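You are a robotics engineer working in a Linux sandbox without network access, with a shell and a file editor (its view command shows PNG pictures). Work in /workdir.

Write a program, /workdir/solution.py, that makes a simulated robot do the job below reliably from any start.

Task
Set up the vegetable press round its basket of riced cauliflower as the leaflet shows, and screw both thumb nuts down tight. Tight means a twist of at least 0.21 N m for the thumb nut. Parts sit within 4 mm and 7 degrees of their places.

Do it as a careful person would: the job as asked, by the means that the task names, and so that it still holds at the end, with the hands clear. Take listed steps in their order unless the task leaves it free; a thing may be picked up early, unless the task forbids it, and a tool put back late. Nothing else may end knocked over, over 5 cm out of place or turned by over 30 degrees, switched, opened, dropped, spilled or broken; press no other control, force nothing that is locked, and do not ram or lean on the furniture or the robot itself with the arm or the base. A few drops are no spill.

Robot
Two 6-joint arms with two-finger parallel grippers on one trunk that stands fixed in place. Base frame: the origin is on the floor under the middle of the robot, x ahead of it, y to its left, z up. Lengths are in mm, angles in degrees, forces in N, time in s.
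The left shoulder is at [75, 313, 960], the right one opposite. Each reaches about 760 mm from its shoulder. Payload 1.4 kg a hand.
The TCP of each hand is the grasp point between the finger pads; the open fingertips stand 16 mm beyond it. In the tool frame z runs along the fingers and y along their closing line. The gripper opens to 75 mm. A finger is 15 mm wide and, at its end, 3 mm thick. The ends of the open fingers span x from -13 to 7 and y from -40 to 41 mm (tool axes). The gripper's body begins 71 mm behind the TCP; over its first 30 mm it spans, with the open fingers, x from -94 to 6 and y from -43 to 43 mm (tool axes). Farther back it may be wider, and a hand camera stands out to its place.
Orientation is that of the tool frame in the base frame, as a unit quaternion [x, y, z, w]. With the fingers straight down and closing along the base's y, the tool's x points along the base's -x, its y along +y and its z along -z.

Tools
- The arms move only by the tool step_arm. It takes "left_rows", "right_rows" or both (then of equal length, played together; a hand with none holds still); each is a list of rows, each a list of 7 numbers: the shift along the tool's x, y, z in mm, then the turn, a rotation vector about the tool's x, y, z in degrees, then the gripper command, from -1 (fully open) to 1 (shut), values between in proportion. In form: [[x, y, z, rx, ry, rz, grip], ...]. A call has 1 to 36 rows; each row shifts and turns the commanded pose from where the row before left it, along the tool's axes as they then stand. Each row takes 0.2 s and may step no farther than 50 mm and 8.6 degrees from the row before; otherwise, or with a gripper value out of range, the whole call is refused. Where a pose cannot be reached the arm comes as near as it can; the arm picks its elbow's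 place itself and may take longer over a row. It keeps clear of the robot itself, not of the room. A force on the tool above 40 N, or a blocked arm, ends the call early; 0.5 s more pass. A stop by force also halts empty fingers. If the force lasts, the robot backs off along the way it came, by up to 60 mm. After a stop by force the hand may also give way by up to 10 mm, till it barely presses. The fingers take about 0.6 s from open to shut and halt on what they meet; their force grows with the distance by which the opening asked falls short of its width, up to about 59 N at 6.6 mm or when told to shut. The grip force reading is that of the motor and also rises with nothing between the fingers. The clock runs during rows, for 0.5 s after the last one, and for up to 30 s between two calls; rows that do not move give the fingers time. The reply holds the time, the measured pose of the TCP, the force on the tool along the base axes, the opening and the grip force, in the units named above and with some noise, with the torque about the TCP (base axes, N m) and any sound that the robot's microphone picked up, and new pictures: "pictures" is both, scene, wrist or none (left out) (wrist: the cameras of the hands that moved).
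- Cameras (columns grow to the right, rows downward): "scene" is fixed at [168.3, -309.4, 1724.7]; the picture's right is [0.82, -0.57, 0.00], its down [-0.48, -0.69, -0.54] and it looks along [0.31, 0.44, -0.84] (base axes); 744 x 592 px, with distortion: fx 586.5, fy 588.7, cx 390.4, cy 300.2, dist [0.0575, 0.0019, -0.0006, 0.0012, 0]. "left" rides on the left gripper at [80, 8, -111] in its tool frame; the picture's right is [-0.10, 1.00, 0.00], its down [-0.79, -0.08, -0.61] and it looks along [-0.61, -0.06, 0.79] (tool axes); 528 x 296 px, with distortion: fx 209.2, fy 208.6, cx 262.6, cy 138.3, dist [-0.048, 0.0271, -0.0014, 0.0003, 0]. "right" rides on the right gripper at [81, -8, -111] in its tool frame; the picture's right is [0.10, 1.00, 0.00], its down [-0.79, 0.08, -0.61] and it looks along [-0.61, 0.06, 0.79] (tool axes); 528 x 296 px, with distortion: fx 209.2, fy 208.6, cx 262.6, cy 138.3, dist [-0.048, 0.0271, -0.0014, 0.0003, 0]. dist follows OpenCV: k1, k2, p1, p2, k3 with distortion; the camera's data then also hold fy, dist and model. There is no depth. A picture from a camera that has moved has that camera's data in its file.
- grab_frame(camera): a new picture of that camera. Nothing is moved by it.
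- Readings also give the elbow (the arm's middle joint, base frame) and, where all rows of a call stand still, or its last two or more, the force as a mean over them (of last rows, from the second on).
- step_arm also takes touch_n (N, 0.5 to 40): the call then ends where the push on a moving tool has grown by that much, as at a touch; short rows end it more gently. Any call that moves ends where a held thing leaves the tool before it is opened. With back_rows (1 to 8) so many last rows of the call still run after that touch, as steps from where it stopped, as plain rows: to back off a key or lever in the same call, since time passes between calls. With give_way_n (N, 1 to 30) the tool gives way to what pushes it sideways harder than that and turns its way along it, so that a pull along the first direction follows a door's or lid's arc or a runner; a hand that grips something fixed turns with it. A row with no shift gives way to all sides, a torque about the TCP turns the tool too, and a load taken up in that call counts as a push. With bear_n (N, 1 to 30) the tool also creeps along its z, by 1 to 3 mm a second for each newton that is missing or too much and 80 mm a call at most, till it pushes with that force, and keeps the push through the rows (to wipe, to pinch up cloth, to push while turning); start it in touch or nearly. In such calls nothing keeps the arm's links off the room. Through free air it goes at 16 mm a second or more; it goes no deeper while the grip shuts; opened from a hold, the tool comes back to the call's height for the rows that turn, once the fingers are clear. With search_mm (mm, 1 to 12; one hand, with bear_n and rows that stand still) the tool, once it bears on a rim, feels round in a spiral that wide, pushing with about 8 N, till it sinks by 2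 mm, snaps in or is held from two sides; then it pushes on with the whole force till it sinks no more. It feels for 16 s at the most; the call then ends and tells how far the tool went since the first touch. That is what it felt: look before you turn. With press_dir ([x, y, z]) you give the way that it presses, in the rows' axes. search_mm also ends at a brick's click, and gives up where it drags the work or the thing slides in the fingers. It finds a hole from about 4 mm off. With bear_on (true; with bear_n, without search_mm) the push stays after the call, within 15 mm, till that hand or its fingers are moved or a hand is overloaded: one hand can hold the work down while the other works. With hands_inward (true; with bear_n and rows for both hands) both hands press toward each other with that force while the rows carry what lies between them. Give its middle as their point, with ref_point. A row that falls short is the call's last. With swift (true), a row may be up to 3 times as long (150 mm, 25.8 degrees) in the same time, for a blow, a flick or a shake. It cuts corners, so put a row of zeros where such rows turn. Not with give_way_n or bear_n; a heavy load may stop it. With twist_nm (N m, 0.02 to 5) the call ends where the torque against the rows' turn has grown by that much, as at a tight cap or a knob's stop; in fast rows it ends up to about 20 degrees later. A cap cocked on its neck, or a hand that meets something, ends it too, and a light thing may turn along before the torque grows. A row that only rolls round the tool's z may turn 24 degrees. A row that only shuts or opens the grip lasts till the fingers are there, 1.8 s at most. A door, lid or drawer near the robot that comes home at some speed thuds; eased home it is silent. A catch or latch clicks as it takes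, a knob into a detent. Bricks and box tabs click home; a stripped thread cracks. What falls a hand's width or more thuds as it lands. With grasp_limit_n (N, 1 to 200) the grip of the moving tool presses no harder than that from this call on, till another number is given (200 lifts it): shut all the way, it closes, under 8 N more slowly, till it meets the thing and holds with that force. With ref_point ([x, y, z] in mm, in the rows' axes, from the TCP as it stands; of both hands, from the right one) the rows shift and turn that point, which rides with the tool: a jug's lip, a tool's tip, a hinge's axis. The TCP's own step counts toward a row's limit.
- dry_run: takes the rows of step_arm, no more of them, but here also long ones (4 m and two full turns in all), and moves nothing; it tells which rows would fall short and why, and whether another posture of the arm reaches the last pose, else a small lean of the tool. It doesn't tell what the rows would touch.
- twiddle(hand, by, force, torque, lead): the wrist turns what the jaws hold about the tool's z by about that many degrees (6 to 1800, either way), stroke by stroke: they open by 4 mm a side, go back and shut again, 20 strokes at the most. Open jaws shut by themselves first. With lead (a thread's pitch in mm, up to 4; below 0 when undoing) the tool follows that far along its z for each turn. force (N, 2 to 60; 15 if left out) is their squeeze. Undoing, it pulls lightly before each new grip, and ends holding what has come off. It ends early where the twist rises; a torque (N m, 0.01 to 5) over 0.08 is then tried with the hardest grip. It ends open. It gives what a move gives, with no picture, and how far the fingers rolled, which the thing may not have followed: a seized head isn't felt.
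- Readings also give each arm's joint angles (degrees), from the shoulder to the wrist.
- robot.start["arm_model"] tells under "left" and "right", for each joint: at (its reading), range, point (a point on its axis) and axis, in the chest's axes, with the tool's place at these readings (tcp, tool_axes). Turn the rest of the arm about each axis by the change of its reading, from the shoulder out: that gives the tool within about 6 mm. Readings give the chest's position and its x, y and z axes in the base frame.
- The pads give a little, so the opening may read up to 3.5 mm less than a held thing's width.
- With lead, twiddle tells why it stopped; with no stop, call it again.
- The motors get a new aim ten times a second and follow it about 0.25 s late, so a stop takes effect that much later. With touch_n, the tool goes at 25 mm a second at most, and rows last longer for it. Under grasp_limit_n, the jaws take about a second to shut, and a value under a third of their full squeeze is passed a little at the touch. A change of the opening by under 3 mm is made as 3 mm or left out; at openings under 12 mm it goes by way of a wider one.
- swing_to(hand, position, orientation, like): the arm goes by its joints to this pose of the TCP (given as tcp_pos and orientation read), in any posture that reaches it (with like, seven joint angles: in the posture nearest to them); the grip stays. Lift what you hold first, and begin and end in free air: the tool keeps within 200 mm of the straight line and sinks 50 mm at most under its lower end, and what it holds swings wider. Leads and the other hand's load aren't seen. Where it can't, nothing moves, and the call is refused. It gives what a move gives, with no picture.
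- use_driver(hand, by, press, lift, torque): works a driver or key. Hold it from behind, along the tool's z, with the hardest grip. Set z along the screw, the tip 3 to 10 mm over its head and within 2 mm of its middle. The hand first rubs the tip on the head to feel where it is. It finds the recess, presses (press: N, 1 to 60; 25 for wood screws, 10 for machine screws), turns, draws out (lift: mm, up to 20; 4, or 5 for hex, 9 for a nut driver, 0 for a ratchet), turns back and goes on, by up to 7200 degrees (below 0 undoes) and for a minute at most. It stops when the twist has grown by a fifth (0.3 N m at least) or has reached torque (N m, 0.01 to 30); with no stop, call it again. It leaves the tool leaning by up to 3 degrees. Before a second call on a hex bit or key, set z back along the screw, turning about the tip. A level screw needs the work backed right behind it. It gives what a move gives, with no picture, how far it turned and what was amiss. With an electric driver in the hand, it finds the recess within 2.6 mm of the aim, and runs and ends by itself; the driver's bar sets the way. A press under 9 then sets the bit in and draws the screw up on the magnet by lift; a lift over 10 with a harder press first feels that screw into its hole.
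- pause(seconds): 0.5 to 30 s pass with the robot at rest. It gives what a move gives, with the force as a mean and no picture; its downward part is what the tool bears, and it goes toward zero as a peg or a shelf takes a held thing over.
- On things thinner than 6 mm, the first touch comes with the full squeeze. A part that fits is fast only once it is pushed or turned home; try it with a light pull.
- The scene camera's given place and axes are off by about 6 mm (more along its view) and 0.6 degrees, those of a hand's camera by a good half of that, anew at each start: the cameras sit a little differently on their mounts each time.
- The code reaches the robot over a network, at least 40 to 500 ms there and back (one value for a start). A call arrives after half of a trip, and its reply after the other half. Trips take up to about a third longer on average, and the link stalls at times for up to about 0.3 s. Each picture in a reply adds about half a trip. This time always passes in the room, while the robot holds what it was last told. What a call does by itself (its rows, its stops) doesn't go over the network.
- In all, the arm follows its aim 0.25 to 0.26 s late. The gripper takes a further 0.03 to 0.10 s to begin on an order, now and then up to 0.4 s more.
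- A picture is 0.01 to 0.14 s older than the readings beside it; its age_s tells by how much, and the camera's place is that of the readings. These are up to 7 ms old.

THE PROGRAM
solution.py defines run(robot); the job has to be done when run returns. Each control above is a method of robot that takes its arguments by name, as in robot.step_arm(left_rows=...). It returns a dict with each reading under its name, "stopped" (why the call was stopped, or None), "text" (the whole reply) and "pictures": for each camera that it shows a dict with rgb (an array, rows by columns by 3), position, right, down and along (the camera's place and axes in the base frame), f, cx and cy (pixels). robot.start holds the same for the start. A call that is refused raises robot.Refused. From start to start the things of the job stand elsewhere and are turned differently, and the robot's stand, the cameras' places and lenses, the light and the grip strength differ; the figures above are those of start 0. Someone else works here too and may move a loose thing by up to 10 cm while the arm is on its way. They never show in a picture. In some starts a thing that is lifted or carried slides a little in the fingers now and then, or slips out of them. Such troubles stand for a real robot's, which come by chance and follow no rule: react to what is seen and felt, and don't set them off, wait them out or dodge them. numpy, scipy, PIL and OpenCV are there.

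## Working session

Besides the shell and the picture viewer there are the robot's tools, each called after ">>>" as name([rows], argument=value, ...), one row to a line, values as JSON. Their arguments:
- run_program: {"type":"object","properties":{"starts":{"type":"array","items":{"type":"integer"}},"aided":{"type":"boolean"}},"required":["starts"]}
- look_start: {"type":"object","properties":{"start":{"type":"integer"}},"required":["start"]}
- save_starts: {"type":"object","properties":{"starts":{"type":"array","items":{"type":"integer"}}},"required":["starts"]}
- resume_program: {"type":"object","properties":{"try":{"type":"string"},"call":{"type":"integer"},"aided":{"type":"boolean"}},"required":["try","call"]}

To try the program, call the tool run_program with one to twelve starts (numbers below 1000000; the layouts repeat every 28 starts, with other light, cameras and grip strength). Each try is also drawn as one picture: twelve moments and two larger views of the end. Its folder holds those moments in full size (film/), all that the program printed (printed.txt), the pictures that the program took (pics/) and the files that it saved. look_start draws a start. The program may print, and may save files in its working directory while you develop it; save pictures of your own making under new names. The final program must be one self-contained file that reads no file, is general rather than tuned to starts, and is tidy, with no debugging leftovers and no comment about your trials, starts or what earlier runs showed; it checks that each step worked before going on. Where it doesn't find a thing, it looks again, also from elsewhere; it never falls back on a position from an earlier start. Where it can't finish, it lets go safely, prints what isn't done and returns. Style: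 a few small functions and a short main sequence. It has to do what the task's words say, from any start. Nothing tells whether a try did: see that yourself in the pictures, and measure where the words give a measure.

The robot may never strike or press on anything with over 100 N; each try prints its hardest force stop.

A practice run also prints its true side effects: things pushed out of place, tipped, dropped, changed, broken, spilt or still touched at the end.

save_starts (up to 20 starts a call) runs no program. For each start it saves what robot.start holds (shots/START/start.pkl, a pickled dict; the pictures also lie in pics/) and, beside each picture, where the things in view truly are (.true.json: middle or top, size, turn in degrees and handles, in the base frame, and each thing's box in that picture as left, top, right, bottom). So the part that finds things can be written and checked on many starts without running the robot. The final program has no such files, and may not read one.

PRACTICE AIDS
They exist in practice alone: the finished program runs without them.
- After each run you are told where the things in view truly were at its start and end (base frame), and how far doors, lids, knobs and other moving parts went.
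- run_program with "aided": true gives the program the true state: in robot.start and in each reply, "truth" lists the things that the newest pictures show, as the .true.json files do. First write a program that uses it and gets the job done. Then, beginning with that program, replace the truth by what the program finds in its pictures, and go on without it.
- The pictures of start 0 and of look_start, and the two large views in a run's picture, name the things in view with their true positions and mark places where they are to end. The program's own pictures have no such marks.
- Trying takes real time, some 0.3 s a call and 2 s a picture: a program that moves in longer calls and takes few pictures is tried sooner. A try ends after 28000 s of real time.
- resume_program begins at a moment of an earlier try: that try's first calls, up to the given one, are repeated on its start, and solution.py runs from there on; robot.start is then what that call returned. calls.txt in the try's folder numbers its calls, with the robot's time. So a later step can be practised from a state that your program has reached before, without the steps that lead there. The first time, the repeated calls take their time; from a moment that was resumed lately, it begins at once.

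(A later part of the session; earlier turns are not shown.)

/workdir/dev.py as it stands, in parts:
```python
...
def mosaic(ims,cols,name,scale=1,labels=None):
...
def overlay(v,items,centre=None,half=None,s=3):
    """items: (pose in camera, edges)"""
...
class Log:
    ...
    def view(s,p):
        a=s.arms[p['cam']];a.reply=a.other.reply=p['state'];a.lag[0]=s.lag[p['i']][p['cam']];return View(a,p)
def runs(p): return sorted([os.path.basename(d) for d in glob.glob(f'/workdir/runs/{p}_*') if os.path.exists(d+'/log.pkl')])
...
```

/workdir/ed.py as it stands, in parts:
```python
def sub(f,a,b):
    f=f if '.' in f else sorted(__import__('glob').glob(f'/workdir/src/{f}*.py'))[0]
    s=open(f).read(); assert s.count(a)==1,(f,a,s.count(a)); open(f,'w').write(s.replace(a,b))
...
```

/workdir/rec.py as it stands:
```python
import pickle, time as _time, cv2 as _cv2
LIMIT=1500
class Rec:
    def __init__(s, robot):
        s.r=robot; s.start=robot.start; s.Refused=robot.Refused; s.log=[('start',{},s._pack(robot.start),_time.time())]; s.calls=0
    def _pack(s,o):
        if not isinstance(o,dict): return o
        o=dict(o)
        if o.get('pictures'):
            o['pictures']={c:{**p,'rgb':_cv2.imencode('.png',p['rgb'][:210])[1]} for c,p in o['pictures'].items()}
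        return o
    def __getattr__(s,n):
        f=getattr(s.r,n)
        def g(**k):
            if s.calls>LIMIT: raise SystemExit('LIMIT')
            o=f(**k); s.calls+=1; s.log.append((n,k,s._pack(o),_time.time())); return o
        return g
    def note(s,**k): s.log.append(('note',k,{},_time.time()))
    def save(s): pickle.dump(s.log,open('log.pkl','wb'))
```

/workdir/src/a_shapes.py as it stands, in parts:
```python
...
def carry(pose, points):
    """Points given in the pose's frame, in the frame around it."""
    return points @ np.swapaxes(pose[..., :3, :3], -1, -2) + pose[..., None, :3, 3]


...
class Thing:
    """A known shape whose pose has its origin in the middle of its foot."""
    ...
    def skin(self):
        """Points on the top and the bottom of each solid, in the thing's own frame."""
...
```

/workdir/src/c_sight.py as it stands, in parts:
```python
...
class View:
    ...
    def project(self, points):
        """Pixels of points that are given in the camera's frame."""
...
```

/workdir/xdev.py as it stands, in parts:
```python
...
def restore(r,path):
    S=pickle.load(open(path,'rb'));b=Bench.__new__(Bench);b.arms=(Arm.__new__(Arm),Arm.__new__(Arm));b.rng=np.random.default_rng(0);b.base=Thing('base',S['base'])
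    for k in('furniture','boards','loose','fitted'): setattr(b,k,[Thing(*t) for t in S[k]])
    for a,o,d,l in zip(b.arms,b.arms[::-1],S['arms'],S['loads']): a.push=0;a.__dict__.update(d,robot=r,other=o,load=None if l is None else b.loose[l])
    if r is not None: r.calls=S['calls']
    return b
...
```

```bash
cd /workdir && cat src/d_bench.py src/e_plan.py
```

```text
# ---------------------------------------------------------------- the bench

# Poses of the left tool (x, y, yaw, tilt) high above everything; the right one's are their mirror images.
LOOKOUTS = [(230, 200, 20, 18), (250, 170, -15, 18), (280, 200, -70, 24), (260, 260, -40, 17), (250, 300, 0, 16)]
SURE = .52  # the likeness of a part from afar that needs no closer look
LOOSE_SPREAD = np.array([4, 4, 2, 3, 3, 3])


def lookout(arm, x, y, yaw, tilt):
    return frame(x, arm.side * y, 1050, pitch=180 - tilt, yaw=arm.side * yaw)


class Bench:
    """The two arms and what they have found out about the things on the table."""

    def __init__(self, robot):
        self.arms = left, right = Arm(robot, 'left'), Arm(robot, 'right')
        left.other, right.other = right, left
        self.furniture = [Thing('stand', frame())]
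        self.base, self.boards, self.loose, self.fitted = None, [], [], []
        self.rng = np.random.default_rng(0)

    @property
    def things(self):
        return self.slabs + self.loose + self.fitted

    @property
    def slabs(self):
        return [self.base] + self.boards

    def obstacles(self, arm):
        return [thing for thing in self.furniture + self.things if thing is not arm.load] + [arm.other]

    def move(self, arm, goal):
        arm.follow(arm.route(goal, self.obstacles(arm)))

    def park(self, arm):
        """Takes the arm up and back, and aside if the press stands before it."""
        aside = np.clip((arm.side * self.base.pose[1, 3] - 80) / 3, 0, 60)
        goal = arm.root @ frame(yaw=arm.side * aside) @ inv(arm.root) @ lookout(arm, *LOOKOUTS[-1])
        if norm(step_between(arm.pose, goal)) > 30:
            self.move(arm, goal)

    def nearer_arm(self, point):
        """The arm that is nearer to the point, with the other one out of its way."""
        arm = self.arms[int(point[1] < 0)]
        self.park(arm.other)
        return arm

    def watch(self, arm, target, distance, earlier=(), count=1200):
        """Moves the arm's camera to a clear view of the target that differs from the earlier views."""
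        draw, obstacles = self.rng.uniform, self.obstacles(arm)
        poses = frame(pitch=180 - draw(-10, 60, count), yaw=heading(target - arm.root[:3, 3]) + draw(-80, 80, count))
        poses = poses @ frame(roll=draw(-15, 15, count))
        farther = draw(0, 1, count) ** 2
        aims = arm.mount @ frame(roll=draw(10, 19, count) * 170 / distance, pitch=draw(-15, 15, count)) @ frame(z=distance * (1 + farther))
        poses[:, :3, 3] = target - (poses @ aims)[:, :3, 3]
        poses = poses[(arm.gaps(poses, obstacles, OPEN).min(1) > 22) & (poses[:, 2, 3] > TABLE + 75)]
        rays = (poses @ arm.mount)[:, :3, 3] - target
        lengths = norm(rays, axis=1)
        rays /= lengths[:, None]
        sight = target + rays[:, None] * np.arange(50, distance, 12)[:, None]
        merit = np.min([obstacle.distance(sight) for obstacle in obstacles], (0, 2)).clip(-15, 15) / 20 - lengths / distance
        merit += 2 * rays[:, 2].clip(0, .6) - norm(poses[:, :3, 3] - arm.pose[:3, 3], axis=1) / 1500
        for view in earlier:
            before = view.camera[:3, 3] - target
            merit += norm(np.cross(rays, before / norm(before)), axis=1) * 1.5 / len(earlier)
        for pose in poses[np.argsort(-merit)[:4]]:
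            try:
                self.move(arm, pose)
                arm.set_opening(OPEN)
                return arm.look()
            except Failed:
                continue
        raise Failed(f'the {arm.name} hand finds no place to look from')

    def look_out(self):
        """Views of the whole table from high above."""
        views = []
        for arm in self.arms:
            arm.follow([frame(*arm.pose[:2, 3], 1050, pitch=155), lookout(arm, *LOOKOUTS[-1])])
        for arm in self.arms:
            for place in LOOKOUTS:
                arm.follow([lookout(arm, *place)])
                views.append(arm.look())
        return views

    def find_base(self, views):
        """Finds the red base, and from it how far the arms' readings are off."""
        self.base = coloured_slab(views, 'base', lambda grid, a, b: (a - .9 * b > 4) & (a > 10), np.arange(-90, 90, 4))
        poses = []
        for arm in self.arms:
            own = [view for view in views if view.arm is arm]
            calibrate_mount(arm, own)
            poses.append(calibrate_roughly(arm, own, self.base))
        self.base.pose = stepped(poses[0], step_between(*poses) / 2)
        for arm, pose in zip(self.arms, poses):
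            arm.errors[6:12] = step_between(arm.root, self.base.pose @ inv(pose) @ arm.root)
        calibrate(self.arms, views, [self.base], [], (3, 3, 2, 2, 1.5, 1.5))

    def find_furniture(self, views):
        """Finds the green boards on both sides, the leaflet behind the left one, and how far to the right the room may end."""
        for side in (1, -1):
            board = coloured_slab(views, 'board', lambda grid, a, b: (a < -1) & (a + .6 * b < 6) & (side * grid[..., 1] > side * self.base.pose[1, 3]),
                                  np.arange(-44, 45, 4))
            slide_into_place(views, board, [15, 15, 4], np.repeat([6, 4, 2, 1], 2))
            self.boards.append(board)
        leaflet = Thing('leaflet', self.boards[0].pose @ frame(195, pitch=31))
        slide_into_place(views, leaflet, [15, 25, 4], np.repeat([9, 6, 4, 2, 1], 2))
        self.furniture += [leaflet, Thing('wall', self.boards[1].pose @ frame(y=-390))]

    def look_over(self, arm, board):
        """Views of a board and of the table round it."""
        views = []
        for x, y in ((-130, -100), (30, -100), (170, -100), (130, 70), (0, 150), (-110, 80)):
            views.append(self.watch(arm, (board.pose @ [x, arm.side * y, 10, 1])[:3], 250, views[-1:]))
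        self.park(arm)
        return views

    def survey(self):
        """Looks over the table, first from above and then from closer by, and finds all the parts."""
        views = self.look_out()
        self.find_base(views)
        self.find_furniture(views)
        self.furniture.append(Thing('unseen parts', frame(600, 0, TABLE)))
        for arm, board in zip(self.arms, self.boards):
            for count in range(4):
                views.append(self.watch(arm, self.base.pose[:3, 3] + [0, 0, 50], 290, views[-1 - count:]))
            views += self.look_over(arm, board)
        self.furniture.pop()
        for reaches in ((5, 4, 3, 3), (2, 2, 1.5, 1.5)):
            calibrate(self.arms, views, self.things, self.things, reaches)
        guesses = [self.guess(name, views, self.places) for name in LOOKS for _ in range(1 + (name in PAIRED))]
        for likely, part in guesses:
            if likely < SURE:
                self.locate(part, views)

    @property
    def places(self):
        """Points all over the part of the table where things may lie."""
        grid = table_grid(7, TABLE)
        return grid[np.min([slab.distance(grid) for slab in self.slabs], 0) < 150]

    def guess(self, name, views, places):
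        """Adds the likeliest such part near the places to the loose ones; returns its likeness and the part."""
        likely, pose = spot(views, name, places, self.slabs, self.furniture + self.things)
        self.loose.append(Thing(name, pose))
        return likely, self.loose[-1]

    def circle_round(self, target, distance):
        """Two views of the target from different sides."""
        arm = self.nearer_arm(target)
        first = self.watch(arm, target, distance)
        return [first, self.watch(arm, target, distance, [first])]

    def inspect(self, part):
        """Looks closely at a part and corrects its pose; returns the views if they bear it out."""
        views, others = self.circle_round(part.middle, part.viewing_distance), self.furniture + [thing for thing in self.things if thing is not part]
        refine(views, part, others, LOOSE_SPREAD, (4, 3, 2, 1))
        guesses = [(likeness(views, part.name, part.pose[None] @ frame(z=part.height / 2), others, 1)[0], part.pose),
                   spot(views, part.name, part.middle + self.rng.normal(0, 25, (1500, 3)), self.slabs, others)]
        likely, part.pose = max(guesses, key=lambda guess: guess[0])
        return views if likely + refine(views, part, others, LOOSE_SPREAD / 2, (2, 1, 1)) > .7 else None

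    def locate(self, part, views=()):
        """Returns close views of the part. If it isn't where it was, it is sought in the given views, then nearby, then everywhere."""
        places, last_seen = self.places, [*part.middle[:2], TABLE + 20]
        for attempt in range(9):
            if close_views := self.inspect(part):
                return close_views
            self.loose.remove(part)
            if attempt:
                places = places[norm(places[:, :2] - part.middle[:2], axis=1) > 40]
            if not views:
                views = self.circle_round(np.array(last_seen), 300)
            elif attempt in (2, 5):
                views = [view for board in self.boards for view in self.look_over(self.nearer_arm(board.middle - self.base.middle), board)]
            part.pose = spot(views, part.name, places, self.slabs, self.furniture + self.things)[1]
            self.loose.append(part)
        raise Failed(f'the {part.name} is not to be found')


# ---------------------------------------------------------------- planning how to hold and move a part

# How thick a part is where it is gripped, how high, how deep the fingers may reach beyond, and how far off its axis.
Grip = namedtuple('Grip', 'width heights depths asides alongs', defaults=((0,), (0,)))
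GRIPS = {
    'drip pan': Grip(3.5, (24,), (12,), (66.2, -66.2)),
    'drain grid': Grip(4.2, (24,), (8,), (48.1, -48.1)),
    'basket': Grip(3, (74,), (16,), (43.5, -43.5)),
    'press plate': Grip(21, (26,), (6,)),
    'pusher block': Grip(42, (44,), (8,)),
    'cross bar': Grip(36, (12,), (4,), alongs=(0, 20, -20)),
    'spring': Grip(17, (26,), (6, 1.5)),
    'collar': Grip(22, (7.5,), (0,)),
    'thumb nut': Grip(32, (17, 14), (3,)),
}
PLAY = 12  # how much wider than a part the fingers open
BACK_OFF = frame(z=-30)
RELAY = 2.5  # putting a part down on its way weighs as much as this risk
Leg = namedtuple('Leg', 'risk arm hold goal')


def holds(name):
    """Poses of the part in the tool's frame in which it can be held, and their drawbacks."""
    grip = GRIPS[name]
    tilt, height, depth, aside, along = combos(np.arange(-60, 141, 5), *grip[1:])
    tools = frame(along, aside, height, pitch=202 - tilt) @ frame(z=depth, pitch=-22) @ inv(PAD)
    return inv(tools), ((tilt - 22) / 70) ** 2 + abs(along) / 100 + (grip.depths[0] - depth + grip.heights[0] - height) / 15


def spins(part):
    """Turns that leave the part looking the same."""
    flips = (0, 180) if part.name in ('pusher block', 'cross bar', 'spring', 'collar') else (0,)
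    flip, yaw = combos(flips, np.arange(0, 360, 180 if part.name == 'cross bar' else 10))
    return frame(z=part.height / 2, pitch=flip, yaw=yaw) @ frame(z=-part.height / 2)


def access(bench, arm, part, pose, rise, some_holds):
    """For each hold, the tool's best pose to lift the part by the rise from that pose, or to lower it there, and its risk."""
    obstacles = [thing for thing in bench.furniture + bench.things if thing is not part] + [Thing(part.name, pose)]
    # A thin wall can be taken with the fingers canted: it lines up with them as they shut.
    spin, cant = combos(range(len(spins(part))), (0, 10, -10, 20, -20) if pose is part.pose and GRIPS[part.name].width < 6 else 0)
    tools = pose @ spins(part)[spin] @ inv(some_holds)[:, None] @ frame(z=8, roll=cant) @ frame(z=-8)
    gaps, free = np.full(tools.shape[:2] + (3,), 999.), (tools[..., 2, 2] < .2) & (arm.spare(tools) > 1)
    for way in (tools, frame(z=rise) @ tools, tools @ BACK_OFF, frame(z=rise / 2) @ tools):
        if free.any():
            gaps[free] = np.minimum(gaps[free], arm.gaps(way[free], obstacles, GRIPS[part.name].width + PLAY))
            free &= (gaps > [6, 3, -1.5]).all(-1)
    risks = np.where(free, np.exp(-gaps.clip(-5) / [30, 12, 3]) @ [2, 2, .5] + abs(cant) / 20, np.inf)
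    return tools[np.arange(len(tools)), risks.argmin(1)], risks.min(1)


def rests(bench, part, count):
    """Free, level places on and between the boards where the part can be put down."""
    draw, (left, right) = bench.rng.uniform, (board.pose for board in bench.boards)
    pitch = bench.rng.choice((0, 0, 90) if lean(part.pose) > 60 else (0,), 1000)
    poses = stepped(left, draw(-.1, 1.1, (1000, 1)) * step_between(left, right)) @ frame(draw(-110, 80, 1000), pitch=pitch, yaw=draw(0, 360, 1000))
    points = np.hstack([carry(poses, part.skin()) + shift for shift in np.transpose(combos((-12, 12), (-12, 12), 0))])
    floors = ground(points, bench.slabs)
    lifts = (floors - points[..., 2]).max(1)
    room = np.min([thing.distance(points + np.outer(lifts, [0, 0, 1])[:, None]) for thing in [bench.base] + bench.loose if thing is not part], (0, 2))
    return (frame(z=lifts) @ poses)[(np.ptp(floors, 1) == 0) & (room > 15)][:count]


def first_leg(bench, part, stations, rise):
    """The first leg of the least risky way by which the part gets to the last station, from that high above it."""
    (some_holds, drawbacks), poses = holds(part.name), [part.pose, *stations]
    found = [[access(bench, arm, part, pose, rise if pose is poses[-1] else 30, some_holds) for arm in bench.arms] for pose in poses]
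    risks = np.array([[risk for _, risk in row] for row in found])
    # A small part rights itself if it is let go a little askew, as if it were in a neighbouring hold.
    askew = norm(step_between(*(some_holds[k] for k in combos(*2 * [range(len(some_holds))]))), axis=1).reshape(len(some_holds), -1)
    changes = np.where(askew < (17 if part.size < 25 else 1), (askew / 15) ** 2, np.inf) + risks[..., None, :]
    legs = risks[:, None] + np.concatenate([changes[:-1].min(-1) + RELAY, risks[-1:]]) + drawbacks
    onward = np.r_[np.full(len(stations), np.inf), 0]
    for _ in range(3):
        onward[1:-1] = (legs.min((2, 3)) + onward).min(1)[1:-1]
    totals = legs[0] + onward[:, None, None]
    station, arm, hold = np.unravel_index(totals.argmin(), totals.shape)
    goal = found[station][arm][0][changes[station, arm, hold].argmin()] @ some_holds[hold]
    return Leg(totals.min(), bench.arms[arm], some_holds[hold], goal if station < len(stations) else None)


class Seat:
    """A part's place in the press. Heights are those of its foot above the table."""

    def __init__(self, bench, name, x, mouth, bottom):
        self.bench, self.name, self.x, self.mouth, self.bottom = bench, name, x, mouth, bottom
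        self.safe = max(bottom, mouth - 30)  # from here on the part finds its way by itself
        self.rise = mouth - self.safe + 12

    def at(self, height):
        return self.bench.base.pose @ frame(self.x, 0, height)

    def leg(self, part, relays=0):
        return first_leg(self.bench, part, [*rests(self.bench, part, relays), self.at(self.safe)], self.rise)


# The leaflet's steps: how high each part's foot is where it first meets the press, and in its place.
STEPS = {'drip pan': (36, 30), 'drain grid': (51, 34), 'basket': (58, 40), 'press plate': (111, 90), 'pusher block': (124, 100),
         'cross bar': (235, 160), 'spring': (235, 178), 'collar': (235, 213.5), 'thumb nut': (235, 229.5)}
PAIRED = 'spring', 'collar', 'thumb nut'


def seats_for(bench, name):
    return [Seat(bench, name, x, *STEPS[name]) for x in ((ROD_X, -ROD_X) if name in PAIRED else (0,))]
```

```bash
cd /workdir && cat src/f_work.py main.txt y1.py mk.sh tr.sh ed.py
```

```text
# ---------------------------------------------------------------- handling the parts

HELD_SPREAD = np.array([4, 4, 4, 5, 5, 3])
PUSH = 3.5  # N with which a part is eased into its place


def take(bench, arm, part, hold, views):
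    """Grips the part in that hold, after a last look from the hand itself, and lifts it; returns where it lay."""
    width = GRIPS[part.name].width
    tool = access(bench, arm, part, part.pose, 30, hold[None])[0][0]
    grasp = inv(part.pose) @ tool
    bench.park(arm.other)
    arm.set_opening(width + PLAY)
    bench.move(arm, tool @ BACK_OFF)
    view = arm.look()
    refine(views + [view], part, bench.things, LOOSE_SPREAD / 2, (2, 1, 1))
    if matcher([view], part, bench.things)(part.pose, 1) < .15:
        raise Failed(f'the {part.name} is no longer where it was')
    tool = part.pose @ grasp
    arm.settle(tool @ frame(z=-22), 2)
    arm.follow([tool], pace=4)
    arm.settle(tool)
    if norm(step_between(arm.pose, tool)[:3]) > 4.5:
        raise Failed(f'the fingers do not get round the {part.name}')
    arm.set_opening(0)
    if not .85 * width - 1.5 < arm.width < width + 5:
        raise Failed(f'the fingers have not got hold of the {part.name}')
    arm.load, arm.hold = part, frame(*step_between(arm.pose, tool)[:3] * [1, 0, 1]) @ hold
    arm.follow([frame(z=30) @ tool], pace=10)
    return tool @ hold


def let_go(arm):
    """Opens the fingers a little and draws them back."""
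    width, arm.load = max(arm.width, GRIPS[arm.load.name].width if arm.load else 0), None
    if not arm.opening:
        arm.set_opening(min(width + PLAY, OPEN))
    arm.follow([arm.pose @ BACK_OFF], pace=10)


def lower(arm, tool, step):
    """Lowers the load step by step towards that pose of the tool, easing it on where it sticks; returns the way that is left."""
    left, push = (arm.pose - tool)[2, 3], 0
    while left > 1:
        arm.follow([frame(z=left - 2 if push else max(left - step, -1.5)) @ tool], pace=2, push=push)
        before, left = left, min(left, (arm.pose - tool)[2, 3])
        stuck = left > before - 1
        if stuck and push:
            break
        push = PUSH * stuck
    if arm.push:
        arm.follow([frame(z=left - 1) @ tool], push=0)
    return left


def put_down(bench, arm, goal):
    """Sets the load down on the table or on a board, about as the goal tells."""
    points = carry(goal, arm.load.skin())
    tool = frame(z=(ground(points, bench.slabs) - points[:, 2]).max()) @ goal @ inv(arm.hold)
    bench.move(arm, frame(z=30) @ tool)
    arm.settle(frame(z=8) @ tool)
    lower(arm, tool, 4)
    let_go(arm)


def align(bench, arm, goal):
    """Brings the load to the goal over the press, by both hands' views of the load and the press."""
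    part, earlier, match = arm.load, [], 0
    bench.move(arm, frame(z=10) @ goal @ inv(arm.hold))
    for attempt in range(4):
        own = arm.look()
        views = [arm.other.look() if match > .25 else bench.watch(arm.other, part.pose[:3, 3], part.viewing_distance + 20, earlier + [own]), own]
        for view in views:
            anchor(view, [bench.base], bench.things)
        match, earlier = refine(views, part, bench.things, HELD_SPREAD / (2 if match > .25 else 1), (6, 4, 3, 2, 1, 1)), earlier + views[:1]
        change = abs(step_between(arm.pose @ arm.hold, part.pose)).max()
        if match > .25:
            arm.hold = inv(arm.pose) @ part.pose
            if attempt and change < 2.5:
                break
            arm.settle(goal @ inv(arm.hold), 2)
    part.pose = arm.pose @ arm.hold
    bench.park(arm.other)


def feel_in(arm, tool, depth, reach):
    """Tries the likeliest spots round that pose of the tool, one by one, until the load sinks in by the depth; returns the pose that did it."""
    shifts = np.stack(combos(*2 * [np.arange(-4, 4.1, .25) * reach]), 1)
    odds, drift = np.exp(-norm(shifts, axis=1) / reach), np.zeros(2)
    for _ in range(25):
        shift = shifts[(np.exp(-(cdist(shifts, shifts) / reach) ** 2) @ odds).argmax()]
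        above = frame(*(shift - drift)) @ tool
        arm.settle(frame(z=3) @ above, 1)
        left = lower(arm, frame(z=-depth - 2) @ above, 5)
        reached = (arm.pose - tool)[:2, 3]
        if left < 2:
            return frame(*reached) @ tool
        arm.follow([frame(z=4) @ above], push=0)
        if (arm.pose - tool)[2, 3] < -1:
            return frame(*reached) @ tool
        odds *= 1 - .85 * np.exp(-(norm(shifts - reached, axis=1) / reach) ** 4)
        drift += (reached - shift) / 2
    raise Failed(f'the {arm.load.name} does not go in')


def set_in(bench, arm, seat):
    """Lowers the load into its seat as far as the hand can follow it, and lets go."""
    part = arm.load
    tool = access(bench, arm, part, seat.at(seat.safe), seat.rise, arm.hold[None])[0][0]
    mouth = frame(z=seat.mouth - seat.safe) @ tool @ arm.hold
    align(bench, arm, frame(z=8) @ mouth)
    depth = seat.mouth - seat.bottom
    tool = feel_in(arm, mouth @ inv(arm.hold), min(7, .65 * depth), 1.5)
    way = frame(z=-np.linspace(0, depth, 16)) @ tool
    free = (arm.gaps(np.array([way, way @ BACK_OFF]), bench.obstacles(arm), arm.width + PLAY) > [6, 6, 0]).all((0, 2))
    lower(arm, frame(z=-max(depth * (free.cumprod().sum() - 1) / 15, seat.mouth - seat.safe)) @ tool, 7)
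    let_go(arm)


def check_seat(bench, part, seat):
    """Looks whether the part sits in its place."""
    part.pose = place = seat.at(seat.bottom)
    views = bench.circle_round(part.middle, part.viewing_distance + 20)
    for view in views:
        anchor(view, [bench.base], bench.things)
    match = refine(views, part, bench.things, LOOSE_SPREAD * [.5, .5, 2, .7, .7, .3], (4, 3, 2, 1))
    if match < .2 or norm(part.pose[:3, 3] - place[:3, 3]) > 5 or lean(part.pose) > 6:
        raise Failed(f'the {part.name} does not sit in its place')
    part.pose = place


def fit_part(bench, part, seat):
    """Gets a loose part into its seat, by way of other places where one hold will not do."""
    for _ in range(10):
        origin = part.pose
        try:
            views = bench.locate(part)
            leg, origin = seat.leg(part), part.pose
            if leg.risk > RELAY + .5:
                leg = seat.leg(part, 14)
            if leg.risk == np.inf:
                raise Failed(f'neither hand can take the {part.name} to its place')
            origin = take(bench, leg.arm, part, leg.hold, views)
            if leg.goal is not None:
                put_down(bench, leg.arm, leg.goal)
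                continue
            set_in(bench, leg.arm, seat)
            check_seat(bench, part, seat)
            bench.loose.remove(part)
            return bench.fitted.append(part)
        except Failed as trouble:
            print(f'Trying again: {trouble}.')
            free_hands(bench, origin)
    raise Failed(f'the {part.name} could not be fitted')


def free_hands(bench, origin):
    """Puts back what a hand still holds, and draws the fingers back from what they were about to take."""
    for arm in bench.arms:
        if arm.load:
            arm.follow([frame(z=15) @ arm.pose], pace=5)
            put_down(bench, arm, origin)
        elif arm.opening < OPEN:
            let_go(arm)


def fit_parts(bench, name):
    """Does one step of the leaflet; of a pair, each part goes to the rod that suits it better."""
    parts, seats = [part for part in bench.loose if part.name == name], seats_for(bench, name)
    if len(seats) > 1:
        seats = min(seats, seats[::-1], key=lambda order: sum(min(seat.leg(part).risk, 2 * RELAY) for part, seat in zip(parts, order)))
    for part, seat in zip(parts, seats):
        fit_part(bench, part, seat)


# ---------------------------------------------------------------- the thumb nuts

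PITCH, THREAD = 1.25, 8.3  # the rods' pitch, and how far a nut runs down until it is tight
TIGHT = .5  # N m as read, which leaves room for the joints' friction


def swing(bench, arm, nut):
    """The longest run of poses, 5 degrees apart, in which the hand can turn the nut clockwise."""
    some_holds, drawbacks = holds(nut.name)
    tools = frame(*nut.pose[:3, 3], yaw=np.arange(0, -720, -5)) @ inv(some_holds)[:, None]
    obstacles = [thing for thing in bench.furniture + bench.things if thing is not nut]
    free = (arm.gaps(np.array([tools, frame(z=-THREAD) @ tools]), obstacles, GRIPS[nut.name].width + PLAY) > [30, 15, 3]).all((0, -1))
    runs = free.cumsum(1) - np.maximum.accumulate(free.cumsum(1) * ~free, 1)
    best, last = np.unravel_index((runs - 30 * drawbacks[:, None]).argmax(), runs.shape)
    return tools[best, last + 1 - runs[best, last]:last + 1]


def stroke(arm, way, step):
    """Grips the nut and turns it along the way, feeling the twist after each step; returns the poses passed and whether it is tight."""
    width = GRIPS['thumb nut'].width
    arm.settle(way[0], 1.5)
    arm.set_opening(0)
    if abs(arm.width - width) > 5:
        raise Failed('the fingers have not got hold of the thumb nut')
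    for end in range(1 + step, len(way) + 1, step):
        arm.follow(way[end - step:end][::-3][::-1], push=0)
        if tight := arm.reading('wrist_torque')[2] > TIGHT:
            break
    arm.set_opening(width + PLAY)
    return way[:end], tight


def screw(bench, nut, travel, gently):
    """Turns the nut down, stroke by stroke, by that travel or until it is tight; tells whether it is."""
    arm, way = max(((arm, swing(bench, arm, nut)) for arm in bench.arms), key=lambda choice: len(choice[1]))
    if len(way) < 6:
        raise Failed('neither hand has room to turn the thumb nut')
    passed, tight, poses_left = way[:len(way) // 2], False, int(travel / PITCH * 72)
    bench.park(arm.other)
    arm.set_opening(GRIPS[nut.name].width + PLAY)
    bench.move(arm, passed[-1] @ BACK_OFF)
    while poses_left > 4 and not tight:
        arm.follow(passed[::3][::-1])
        passed, tight = stroke(arm, way[:poses_left], 1 if gently else len(way[1:poses_left]))
        down, poses_left = frame(z=(1 - len(passed)) * PITCH / 72), poses_left + 1 - len(passed)
        way, passed, nut.pose = down @ way, down @ passed, down @ nut.pose
    let_go(arm)
    return tight


def tighten_nuts(bench):
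    """Runs both nuts down to their collars, so that the bar stays level, and then screws each one tight."""
    nuts = [part for part in bench.fitted if part.name == 'thumb nut']
    for nut in nuts:
        screw(bench, nut, THREAD - 2, gently=False)
    for nut in nuts:
        if not screw(bench, nut, 7, gently=True):
            raise Failed('a thumb nut does not get tight')


# ---------------------------------------------------------------- the job

def run(robot):
    bench = Bench(robot)
    try:
        bench.survey()
        for name in STEPS:
            fit_parts(bench, name)
        tighten_nuts(bench)
    except Failed as trouble:
        print(f'Not done: {trouble}.')
    for arm in bench.arms:
        bench.park(arm)
# instrumented full run
LIMIT=3500
import sys
_out=open('trace.txt','w');R=None
def T(*a):
    print(f'[{R.calls}]',*a,file=_out,flush=True)
_print=print
def print(*a,**k):
    if 'file' not in k: T(*a);a=(f'[{R.calls}]',)+a
    if a[1:2]!=('CK',) or 'file' in k: _print(*a,**k)
def shot(tag,v,*things):
    R.note(shot=tag,call=v.call,items=[(t.name,inv(v.camera)@t.pose) for t in things])
def wrap(owner,name):
    def deco(g):
        f=getattr(owner,name) if owner else globals()[name]
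        h=lambda *a,**k:g(f,*a,**k)
        setattr(owner,name,h) if owner else globals().__setitem__(name,h)
    return deco
@wrap(Arm,'look')
def _(f,a):
    v=f(a);v.call=len(R.log)-1;return v
@wrap(None,'spot')
def _(f,views,name,places,*a):
    r=f(views,name,places,*a);T('   spot',name,len(views),len(places),round(r[0],2),Thing(name,r[1]).middle.round(),round(lean(r[1])));return r
@wrap(None,'refine')
def _(f,views,part,things,spread,blurs):
    who=sys._getframe(2).f_code.co_name;p=part.pose;m=f(views,part,things,spread,blurs)
    T('   refine',who,round(m,2),np.array([matcher([v],part,things)(part.pose,1) for v in views]),'d',(part.pose-p)[:3,3].round(1),step_between(p,part.pose)[3:].round(1),'lean',round(lean(part.pose),1),*(['err']+[v.error[:3].round(1) for v in views] if views[0].error.any() else []))
    if who!='inspect' or len(blurs)==3:
        for v in views[-1 if who=='take' else 0:]: shot(who,v,part,*([t for t in things if t.name=='base'] if v.error.any() else []))
    return m
@wrap(None,'take')
def _(f,b,a,part,hold,views):
    T(' take',part.name,a.name,'tilt',round((270-np.degrees(np.arctan2(hold[2,0],hold[2,2])))%360-90),part.middle.round(),round(lean(part.pose)));f(b,a,part,hold,views);T('   width',a.width,(a.hold-hold)[:3,3].round(1))
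@wrap(None,'lower')
def _(f,a,tool,step):
    c=R.calls;z=(a.pose-tool)[2,3];r=f(a,tool,step);T('   lower',sys._getframe(2).f_code.co_name,round(z,1),'left',round(r,1),R.calls-c,'calls',(a.pose-tool)[:3,3].round(1),(a.pose@a.hold)[:3,3].round(1));return r
@wrap(None,'stroke')
def _(f,a,way,step):
    c=len(R.log);r=f(a,way,step);T('   stroke',a.name,round(180-lean(way[0])),len(r[0])*5,r[1],*[f"{o[a.name+'_wrist_torque'][2]:.2f}" for n,k,o,t in R.log[c:] if o and o[a.name+'_gripper_force']>20]);return r
@wrap(Arm,'play')
def _(f,a,*x,**k):
    try: return f(a,*x,**k)
    finally:
        s=[l for l in a.reply['text'].split('\n') if l and not l.startswith(('left','right','chest','time','pic'))]
        if s: T('   !',s)
def main(r):
    global R;R=r;b=resumed(r)
    try:
        if not b: b=Bench(r);b.survey();checkpoint(b,'survey')
        for name in STEPS:
            if any(t.name==name for t in b.loose): T('==',name);fit_parts(b,name);checkpoint(b,name)
            if name==LAST: break
        else: tighten_nuts(b)
        print('done')
    except Failed as trouble: print(f'Not done: {trouble}.')
    for a in b.arms: b.park(a)
LAST=None
#!/bin/bash
( echo 'import os; os.environ["OMP_NUM_THREADS"]=os.environ["OPENBLAS_NUM_THREADS"]="1"'; cat src/*.py rec.py xdev.py "$@" ) > solution.py
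#!/bin/bash
# tr.sh RUN FROM TO [regex]
sed 's/  */ /g;s/\[ /[/g;s/ \]/]/g' runs/$1/trace.txt | awk -F'[][]' -v a=$2 -v b=$3 '$2>=a && $2<=b' | grep -E "${4:-.}" | sed 's/ err .*//;s/refine //' | cut -c1-${W:-150}
def sub(f,a,b):
    f=f if '.' in f else sorted(__import__('glob').glob(f'/workdir/src/{f}*.py'))[0]
    s=open(f).read(); assert s.count(a)==1,(f,a,s.count(a)); open(f,'w').write(s.replace(a,b))
def span(f,a,z,b):
    """replace from a up to (not including) z; z=None: to the end"""
    f=f if '.' in f else sorted(__import__('glob').glob(f'/workdir/src/{f}*.py'))[0]
    s=open(f).read(); assert s.count(a)==1,(f,a,s.count(a)); i=s.index(a); j=s.index(z,i+1) if z else len(s); open(f,'w').write(s[:i]+b+s[j:])
```

```bash
cd /workdir && cat dev.py rec.py xdev.py shots.py d6.py p1.py; ls runs seen; du -sh runs; df -h . | tail -1
```

```text
import os; os.environ["OMP_NUM_THREADS"]=os.environ["OPENBLAS_NUM_THREADS"]="1"
import glob,pickle,json,time,sys
for _f in sorted(glob.glob('/workdir/src/*.py')): exec(compile(open(_f).read(),_f,'exec'))
np.set_printoptions(suppress=True,linewidth=200,precision=2)
NAMES={'press base':'base','press basket':'basket','spring collar':'collar','parts board':'board','press leaflet':'leaflet'}
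def true_things(lst):
    out=[]
    for t in lst:
        n=NAMES.get(t['name'],t['name'])
        T=frame(*t['centre'],yaw=t['yaw'],pitch=t['tilt'])@frame(z=-t['size'][2]/2)
        if n=='board': T=T@frame(yaw=90)
        if n=='leaflet': T=frame(*t['centre'][:2],740,yaw=t['yaw']+90)@frame(-95,pitch=31)
        if n in('base','board'): T[2,3]=740
        elif t['tilt']==0: T[2,3]=t['foot_top_z'][0]
        th=Thing(n,T);th.raw=t;out.append(th)
    return out
def layout(i):
    T={}
    for c in ('scene','left','right'):
        for t in json.load(open(f'/workdir/shots/{i%28}/pics/000_{c}.true.json'))['things']: T[(t['name'],tuple(t['centre']))]=t
    return true_things(T.values())
class Fake:
    def __init__(s,i): s.start=pickle.load(open(f'/workdir/shots/{i}/start.pkl','rb'))
def load(run):
    p=glob.glob(f'/workdir/runs/{run}/log.pkl') or glob.glob(f'/workdir/runs/{run}*/log.pkl')
    L=pickle.load(open(p[0],'rb'))
    for n,k,o,t in L:
        if isinstance(o,dict) and o.get('pictures'):
            for c,p in o['pictures'].items(): p['rgb']=cv2.imdecode(p['rgb'],1)
    return L
def pics(L):
    out=[];last=L[0][2]
    for i,(n,k,o,t) in enumerate(L):
        if isinstance(o,dict) and 'left_tcp_pos' in o: last=o
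        if isinstance(o,dict) and o.get('pictures'):
            for c,p in o['pictures'].items(): out.append(dict(p,cam=c,state=last,i=i,truth=o.get('truth')))
    return out
def mosaic(ims,cols,name,scale=1,labels=None):
    ims=[cv2.resize(np.ascontiguousarray(i),None,fx=scale,fy=scale,interpolation=cv2.INTER_CUBIC if scale>=1 else cv2.INTER_AREA) for i in ims]
    h=max(i.shape[0] for i in ims);w=max(i.shape[1] for i in ims)
    rows=-(-len(ims)//cols); M=np.zeros((rows*h,cols*w,3),np.uint8)
    for k,i in enumerate(ims):
        if labels is not None:
            cv2.putText(i,str(labels[k]),(3,13),0,.45,(0,0,0),3,cv2.LINE_AA);cv2.putText(i,str(labels[k]),(3,13),0,.45,(255,255,0),1,cv2.LINE_AA)
        M[k//cols*h:k//cols*h+i.shape[0],k%cols*w:k%cols*w+i.shape[1]]=i
    cv2.imwrite('/workdir/v/'+name+'.png',M[:,:,::-1])
def overlay(v,items,centre=None,half=None,s=3):
    """items: (pose in camera, edges)"""
    if centre is None: u=np.zeros(2,int);size=(528*s,210*s)
    else: u=np.round(centre).astype(int)-half;size=(int(2*half*s),)*2
    im=cv2.warpAffine(v.picture['rgb'],np.array([[s,0,-u[0]*s],[0,s,-u[1]*s]],float),size,flags=cv2.INTER_CUBIC)
    for k,(P,E) in enumerate(items):
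        for q in v.project(carry(P,E[:,:3])):
            if abs(q).max()<2000: cv2.circle(im,tuple(np.round((q-u)*s*16).astype(int).tolist()),12,[(0,255,255),(255,0,255),(255,255,0)][k%3],-1,cv2.LINE_AA,4)
    return im
cv2.setNumThreads(1)
class Log:
    def __init__(s,run):
        s.L=load(run);s.start=s.L[0][2] if s.L[0][2]['time']<5 else pickle.load(open(sorted(glob.glob(f'/workdir/runs/*_{run.split("_")[1]}/log.pkl'))[0],'rb'))[0][2];s.P=[p for p in pics(s.L) if p['cam']!='scene' and p['i']];s.arms={h:Arm(s,h) for h in('left','right')};s.n=int(run.split('start')[1]);s.arms['left'].other=s.arms['right'];s.arms['right'].other=s.arms['left']
        lag={h:0 for h in s.arms};q={h:a.joints[0] for h,a in s.arms.items()};s.lag=[]
        for n,k,o,t in s.L:
            if 'left_tcp_pos' in o:
                for h,a in s.arms.items():
                    if h+'_rows' in k: a.reply=o;j=solve_joints(a.side,a.read_pose)[0];lag[h]=np.clip(lag[h]+q[h]-j,-SLACK[0],SLACK[0]);q[h]=j
            s.lag.append(dict(lag))
    def view(s,p):
        a=s.arms[p['cam']];a.reply=a.other.reply=p['state'];a.lag[0]=s.lag[p['i']][p['cam']];return View(a,p)
def runs(p): return sorted([os.path.basename(d) for d in glob.glob(f'/workdir/runs/{p}_*') if os.path.exists(d+'/log.pkl')])
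_x=open('/workdir/xdev.py').read();exec(_x[_x.index('def truth_frame'):_x.index('def resumed')])
def trace(run,first,last=None,hand=None):
    L=load(run)
    for i,(n,k,o,t) in list(enumerate(L))[first:last]:
        for h in ('left','right'):
            if (h+'_rows' in k or k.get('hand')==h) and hand in(None,h):
                print(i,h[0],len(k.get(h+'_rows',[])),*[f'{x}={y}' for x,y in k.items() if 'rows' not in x and x!='press_dir'],o[h+'_tcp_pos'],o[h+'_wrist_force'],o[h+'_width'],o['stopped'] or '')

SURVEYS=['008_start0','015_start1','015_start2']+runs('025')+runs('026')+['008_start9','008_start16','008_start17','011_start8','015_start27']
def surveyed(run):
    """bench without parts, survey views, true parts"""
    g=Log(run);arms=list(g.arms.values());N=[k for n,k,o,t in g.L if n=='note' and 'errors' in k]
    if N:
        b=Bench(g);T=[Thing(*x) for x in N[0]['things']];b.base=T[0];b.boards=T[1:3];b.furniture+=[Thing('leaflet', b.boards[0].pose @ frame(195, pitch=31))];E=N[0]['errors']
    else: b=restore(None,f'runs/{run}/ck/60.pkl');E=[a.errors for a in b.arms]
    for a,e in zip(arms,E): a.errors=e
    b.arms=arms;b.loose=[];V=[g.view(p) for p in g.P[:28]]
    if run<'025': calibrate(arms,V,b.things,b.things,(3,2,2,1.5))
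    L=layout(g.n);M=truth_frame(b,L);T=[]
    for t in L:
        if t.name in GRIPS: t.pose=M@t.pose;T.append(t)
    return b,V,T
def seen_bench(i):
    b=Bench(Fake(i))
    if i==26:
        L=layout(i);b.base=L[0];b.boards=sorted([t for t in L if t.name=='board'],key=lambda t:-t.pose[1,3])
    else:
        L=[Thing(*x) for x in pickle.load(open(f'/workdir/seen/{i}.pkl','rb'))];b.base=L[0];b.boards=L[1:3]
        for a,e in zip(b.arms,pickle.load(open(f'/workdir/seen/e{i}.pkl','rb'))): a.errors=e
    b.loose=[t for t in L if t.name in GRIPS];b.furniture+=[t for t in L if t.name=='leaflet']+[Thing('wall', b.boards[-1].pose @ frame(y=-390))]
    return b
def calls(run): return [x for x in pickle.load(open(f'/workdir/runs/{run}/log.pkl','rb')) if x[0]!='note']
def tr2(run,a,b,off=0):
    L=calls(run)
    for i in range(a,b+1):
        n,k,o,t=L[i-off];h='left' if 'left_rows' in k else 'right';print(i,h[0],len(k[h+'_rows']),np.sum(k[h+'_rows'],0)[:6].round().astype(int),o[h+'_tcp_pos'],o[h+'_wrist_force'],o[h+'_width'],np.round(o[h+'_joint angles']).astype(int),(o['stopped'] or '')[:60])
import pickle, time as _time, cv2 as _cv2
LIMIT=1500
class Rec:
    def __init__(s, robot):
        s.r=robot; s.start=robot.start; s.Refused=robot.Refused; s.log=[('start',{},s._pack(robot.start),_time.time())]; s.calls=0
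    def _pack(s,o):
        if not isinstance(o,dict): return o
        o=dict(o)
        if o.get('pictures'):
            o['pictures']={c:{**p,'rgb':_cv2.imencode('.png',p['rgb'][:210])[1]} for c,p in o['pictures'].items()}
        return o
    def __getattr__(s,n):
        f=getattr(s.r,n)
        def g(**k):
            if s.calls>LIMIT: raise SystemExit('LIMIT')
            o=f(**k); s.calls+=1; s.log.append((n,k,s._pack(o),_time.time())); return o
        return g
    def note(s,**k): s.log.append(('note',k,{},_time.time()))
    def save(s): pickle.dump(s.log,open('log.pkl','wb'))
import pickle, time
np.set_printoptions(suppress=True,linewidth=200,precision=2)
NAMES={'press base':'base','press basket':'basket','spring collar':'collar','parts board':'board','press leaflet':'leaflet'}
def true_things(lst):
    out=[]
    for t in lst:
        n=NAMES.get(t['name'],t['name'])
        T=frame(*t['centre'],yaw=t['yaw'],pitch=t['tilt'])@frame(z=-t['size'][2]/2)
        if n=='board': T=T@frame(yaw=90)
        if n=='leaflet': T=frame(*t['centre'][:2],740,yaw=t['yaw']+90)@frame(-95,pitch=31)
        if n in('base','board'): T[2,3]=740
        elif t['tilt']==0: T[2,3]=t['foot_top_z'][0]
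        th=Thing(n,T);th.raw=t;out.append(th)
    return out
def layout(i):
    import json
    T={}
    for c in ('scene','left','right'):
        for t in json.load(open(f'/workdir/shots/{i%28}/pics/000_{c}.true.json'))['things']: T[(t['name'],tuple(t['centre']))]=t
    return true_things(T.values())
def say(a,t=''):
    o=a.reply
    print(f'[{a.robot.calls}]',t,a.name[0],a.pose[:3,3].round(1),o[a.name+'_wrist_force'],o[a.name+'_wrist_torque'],o[a.name+'_width'],o[a.name+'_gripper_force'],(o['stopped'] or '').split(':')[-1][:40],[l for l in o['text'].split('\n') if l and not l.startswith(('left','right','chest','time','stop'))] or '')
def run(robot):
    r=Rec(robot)
    try: main(r)
    finally: r.save()
def which(r):
    return min(range(28),key=lambda i:norm(layout(i)[0].pose[:2,3]-r.base.pose[:2,3])+sum(min(norm(t.pose[:2,3]-b.pose[:2,3]) for b in r.boards) for t in layout(i) if t.name=='board'))
def truth_frame(b,L):
    A=np.array([t.pose[:2,3] for t in [L[0]]+[t for t in L if t.name=='board']]);B=np.array([min([t.pose[:2,3] for t in [b.base]+b.boards],key=lambda q:norm(q-p)) for p in A])
    a,c=(A-A.mean(0))@[1,1j],(B-B.mean(0))@[1,1j]
    return frame(*B.mean(0),yaw=np.angle((c*a.conj()).sum(),True))@frame(*-A.mean(0))
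def seed(b,n):
    L=layout(n);M=truth_frame(b,L);b.loose=[Thing(t.name,M@t.pose) for t in L if t.name in GRIPS]
def checkpoint(b,tag):
    r=b.arms[0].robot;keep=[a.reply for a in b.arms]
    for a in b.arms: a.robot=None;a.reply={k:v for k,v in a.reply.items() if k!='pictures'}
    things=lambda L:[(t.name,t.pose) for t in L]
    S=dict(calls=r.calls,arms=[{k:v for k,v in a.__dict__.items() if k not in('other','load','robot')} for a in b.arms],loads=[b.loose.index(a.load) if a.load else None for a in b.arms],base=b.base.pose,**{k:things(getattr(b,k)) for k in('furniture','boards','loose','fitted')})
    for a,k in zip(b.arms,keep): a.robot=r;a.reply=k
    os.makedirs('ck',exist_ok=True);pickle.dump(S,open(f'ck/{r.calls}.pkl','wb'));print('CK',r.calls,tag)
def restore(r,path):
    S=pickle.load(open(path,'rb'));b=Bench.__new__(Bench);b.arms=(Arm.__new__(Arm),Arm.__new__(Arm));b.rng=np.random.default_rng(0);b.base=Thing('base',S['base'])
    for k in('furniture','boards','loose','fitted'): setattr(b,k,[Thing(*t) for t in S[k]])
    for a,o,d,l in zip(b.arms,b.arms[::-1],S['arms'],S['loads']): a.push=0;a.__dict__.update(d,robot=r,other=o,load=None if l is None else b.loose[l])
    if r is not None: r.calls=S['calls']
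    return b
def resumed(r):
    """the checkpoint whose readings are those of robot.start"""
    import glob
    if r.start['time']<5: return None
    def d(p):
        o=max((a['reply'] for a in pickle.load(open(p,'rb'))['arms']),key=lambda o:o['time'])
        return sum(norm(np.subtract(o[h+'_tcp_pos'],r.start[h+'_tcp_pos'])) for h in('left','right'))+abs(o['time']-r.start['time'])/5
    p=min(glob.glob('/workdir/runs/*/ck/*.pkl'),key=d);print('resumed',p[14:],round(d(p),1));return restore(r,p)
"""shots.py run [tags] [first] [count] : crops round the noted things"""
from dev import *
def show(run,tags=None,first=0,count=40,name='a',size=200,cols=7,dots=True,only=None):
    g=Log(run);P={p['i']:p for p in pics(g.L) if p['cam']!='scene'};ims=[];labs=[]
    N=[k for n,k,o,t in g.L if n=='note' and 'shot' in k and (not tags or k['shot'] in tags) and (not only or k['items'][0][0] in only)]
    for k in N[first:][:count]:
        v=g.view(P[k['call']]);T=[Thing(*x) for x in k['items']];px=v.project(carry(T[0].pose,T[0].skin())).clip(-50,580);half=int(np.ptp(px,axis=0).max()*.55+14)
        ims.append(overlay(v,[(t.pose,outline(t.shape,inv(t.pose)[:3,3],2+t.radius/20)) for t in T] if dots else [],(px.max(0)+px.min(0))/2,half,size/2/half));labs.append(f"{k['call']} {k['shot']}")
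    mosaic(ims,cols,name,1,labs);print(len(N),'shots')
if __name__=='__main__':
    a=sys.argv[1:]+[None]*4;show(a[0],a[1] and a[1].split(','),int(a[2] or 0),int(a[3] or 35))
from dev import *
n=sys.argv[2]
for run in SURVEYS[int(sys.argv[1])::2]:
    b,V,T=surveyed(run);t0=time.time();u=[t for t in T if t.name==n][0];b.loose=[t for t in T if t is not u];TH=b.things+b.furniture[:2]
    w=Thing(n,u.pose);best=max((refine(V,w2:=Thing(n,u.pose@frame(pitch=p)),TH,np.array([4,4,3,3,3,2]),[4,3,2,1]),i,w2) for i,p in enumerate((0,-2*lean(u.pose))))[2]
    mid=best.pose@frame(z=u.height/2);ts=likeness(V,n,mid[None],TH,1)[0]
    H=np.array([sample(v.lab,v.project(carry(inv(v.camera)@mid,templates(n)[1][:1,:8])))[0] for v in V if v.shows(carry(mid,templates(n)[1][0,:8]),TH).all()]).reshape(-1,4)
    sc,P=spot(V,n,(G:=table_grid(7,750))[np.min([t.distance(G) for t in [b.base]+b.boards],0)<150],[b.base]+b.boards,TH)
    print(run[9:],f'true {ts:.2f} found {sc:.2f} e {norm(Thing(n,P).middle-u.middle):.0f}',u.middle[:2].round(),len(H)//8,np.median(H,0).round(1) if len(H) else '',flush=True)
from dev import *
from scipy.optimize import linear_sum_assignment
for i in (range(int(sys.argv[1]),28,2) if len(sys.argv)==2 else map(int,sys.argv[2:])):
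    b=seen_bench(i)
    s=f'{i:2d}';t0=time.time()
    for n in STEPS:
        S=seats_for(b,n);P=[t for t in b.loose if t.name==n];G=[[q.leg(p) for q in S] for p in P]
        for r,c in zip(*linear_sum_assignment(np.clip([[g.risk for g in row] for row in G],0,6))):
            part,seat,g=P[r],S[c],G[r][c];t=f" {n.split()[-1][:3]}{'' if lean(part.pose)<15 else round(lean(part.pose))}:"
            if g.risk<1.5: t=''
            for k in range(3):
                if g.risk>RELAY+1: g=seat.leg(part,14)
                if t: t+=f"{g.arm.name[0]}{(180-np.degrees(np.arctan2(g.hold[2,0],g.hold[2,2]))+180)%360-180:.0f}/{g.risk:.1f},"
                if g.goal is None or g.risk>99: break
                part.pose=g.goal if lean(g.goal)>40 and lean(g.goal)<140 else frame(*Thing(n,g.goal).middle[:2],ground(g.goal[None,:3,3],b.slabs)[0],yaw=heading(g.goal[:,0]));g=seat.leg(part)
            s+=t;b.loose.remove(part);part.pose=seat.at(seat.bottom);b.fitted.append(part)
    print(s,f'{time.time()-t0:.0f}s',flush=True)
runs:
003_start22
004_start13
005_start13
006_start13
006_start2
006_start20
006_start7
007_start112
007_start113
007_start115
007_start117
007_start118
007_start119
007_start122
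007_start125
007_start127
007_start128
007_start130
007_start136
008_start0
008_start16
008_start17
008_start9
009_start17
009_start9
010_start17
011_start8
012_start8
013_start8
014_start8
015_start1
015_start2
015_start21
015_start27
016_start1
017_start1
018_start1
019_start1
020_start1
021_start1
022_start1
023_start1
024_start1
025_start143
025_start144
025_start146
025_start147
025_start150
025_start151
025_start152
025_start153
025_start154
025_start155
025_start158
026_start159
026_start160
026_start161
026_start162
026_start163
026_start164
026_start165
026_start173
027_start1
027_start2
027_start4
027_start6
028_start15
028_start18
028_start24
028_start25

seen:
0.pkl
1.pkl
10.pkl
11.pkl
12.pkl
13.pkl
14.pkl
15.pkl
16.pkl
17.pkl
18.pkl
19.pkl
2.pkl
20.pkl
21.pkl
22.pkl
23.pkl
24.pkl
25.pkl
27.pkl
3.pkl
4.pkl
5.pkl
6.pkl
7.pkl
8.pkl
9.pkl
e0.pkl
e1.pkl
e10.pkl
e11.pkl
e12.pkl
e13.pkl
e14.pkl
e15.pkl
e16.pkl
e17.pkl
e18.pkl
e19.pkl
e2.pkl
e20.pkl
e21.pkl
e22.pkl
e23.pkl
e24.pkl
e25.pkl
e27.pkl
e3.pkl
e4.pkl
e5.pkl
e6.pkl
e7.pkl
e8.pkl
e9.pkl
1.7G	runs
/dev/vda        252G  3.4G   78G   5% /
```

```bash
cd /workdir && cat >> dev.py <<'EOF'
def first_ck(run):
    n=run.split('start')[1]
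    C=glob.glob(f'/workdir/runs/{run}/ck/*.pkl')
    return min(C,key=lambda p:int(os.path.basename(p)[:-4]))
def run_bench(run):
    g=Log(run);b=restore(None,first_ck(run))
    for a,o in zip(g.arms.values(),b.arms): a.errors=o.errors
    b.arms=list(g.arms.values());g.at={p['i']:p for p in g.P}
    return b,g
def notes(g,tag): return [k for n,k,o,t in g.L if n=='note' and k.get('shot')==tag]
EOF
python3 - <<'EOF'
import sys;sys.path.insert(0,'/workdir')
from ed import *
sub('/workdir/dev.py',"restore(None,f'runs/{run}/ck/60.pkl')","restore(None,first_ck(run))")
EOF
cat > s1.py <<'EOF'
from shots import *
ims=[];labs=[]
for run in runs('027')+runs('028'):
    g=Log(run);P={p['i']:p for p in g.P}
    N=[k for n,k,o,t in g.L if n=='note' and 'shot' in k and k['items'][0][0]=='spring']
    pick=[]
    for tag in ('take','align'):
        M=[k for k in N if k['shot']==tag];pick+=M[:1] if tag=='take' else M[:2]
    pick+=[k for k in N if k['shot']=='inspect'][-1:]
    for k in pick:
        v=g.view(P[k['call']]);t=Thing(*k['items'][0]);px=v.project(carry(t.pose,t.skin()));half=int(np.ptp(px,axis=0).max()*.55+6)
        ims.append(overlay(v,[],(px.max(0)+px.min(0))/2,half,200/2/half));labs.append(f"{run[9:]} {k['call']} {k['shot']}")
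mosaic(ims,8,'a',1,labs)
EOF
python3 s1.py
```

```text
(no output)
```

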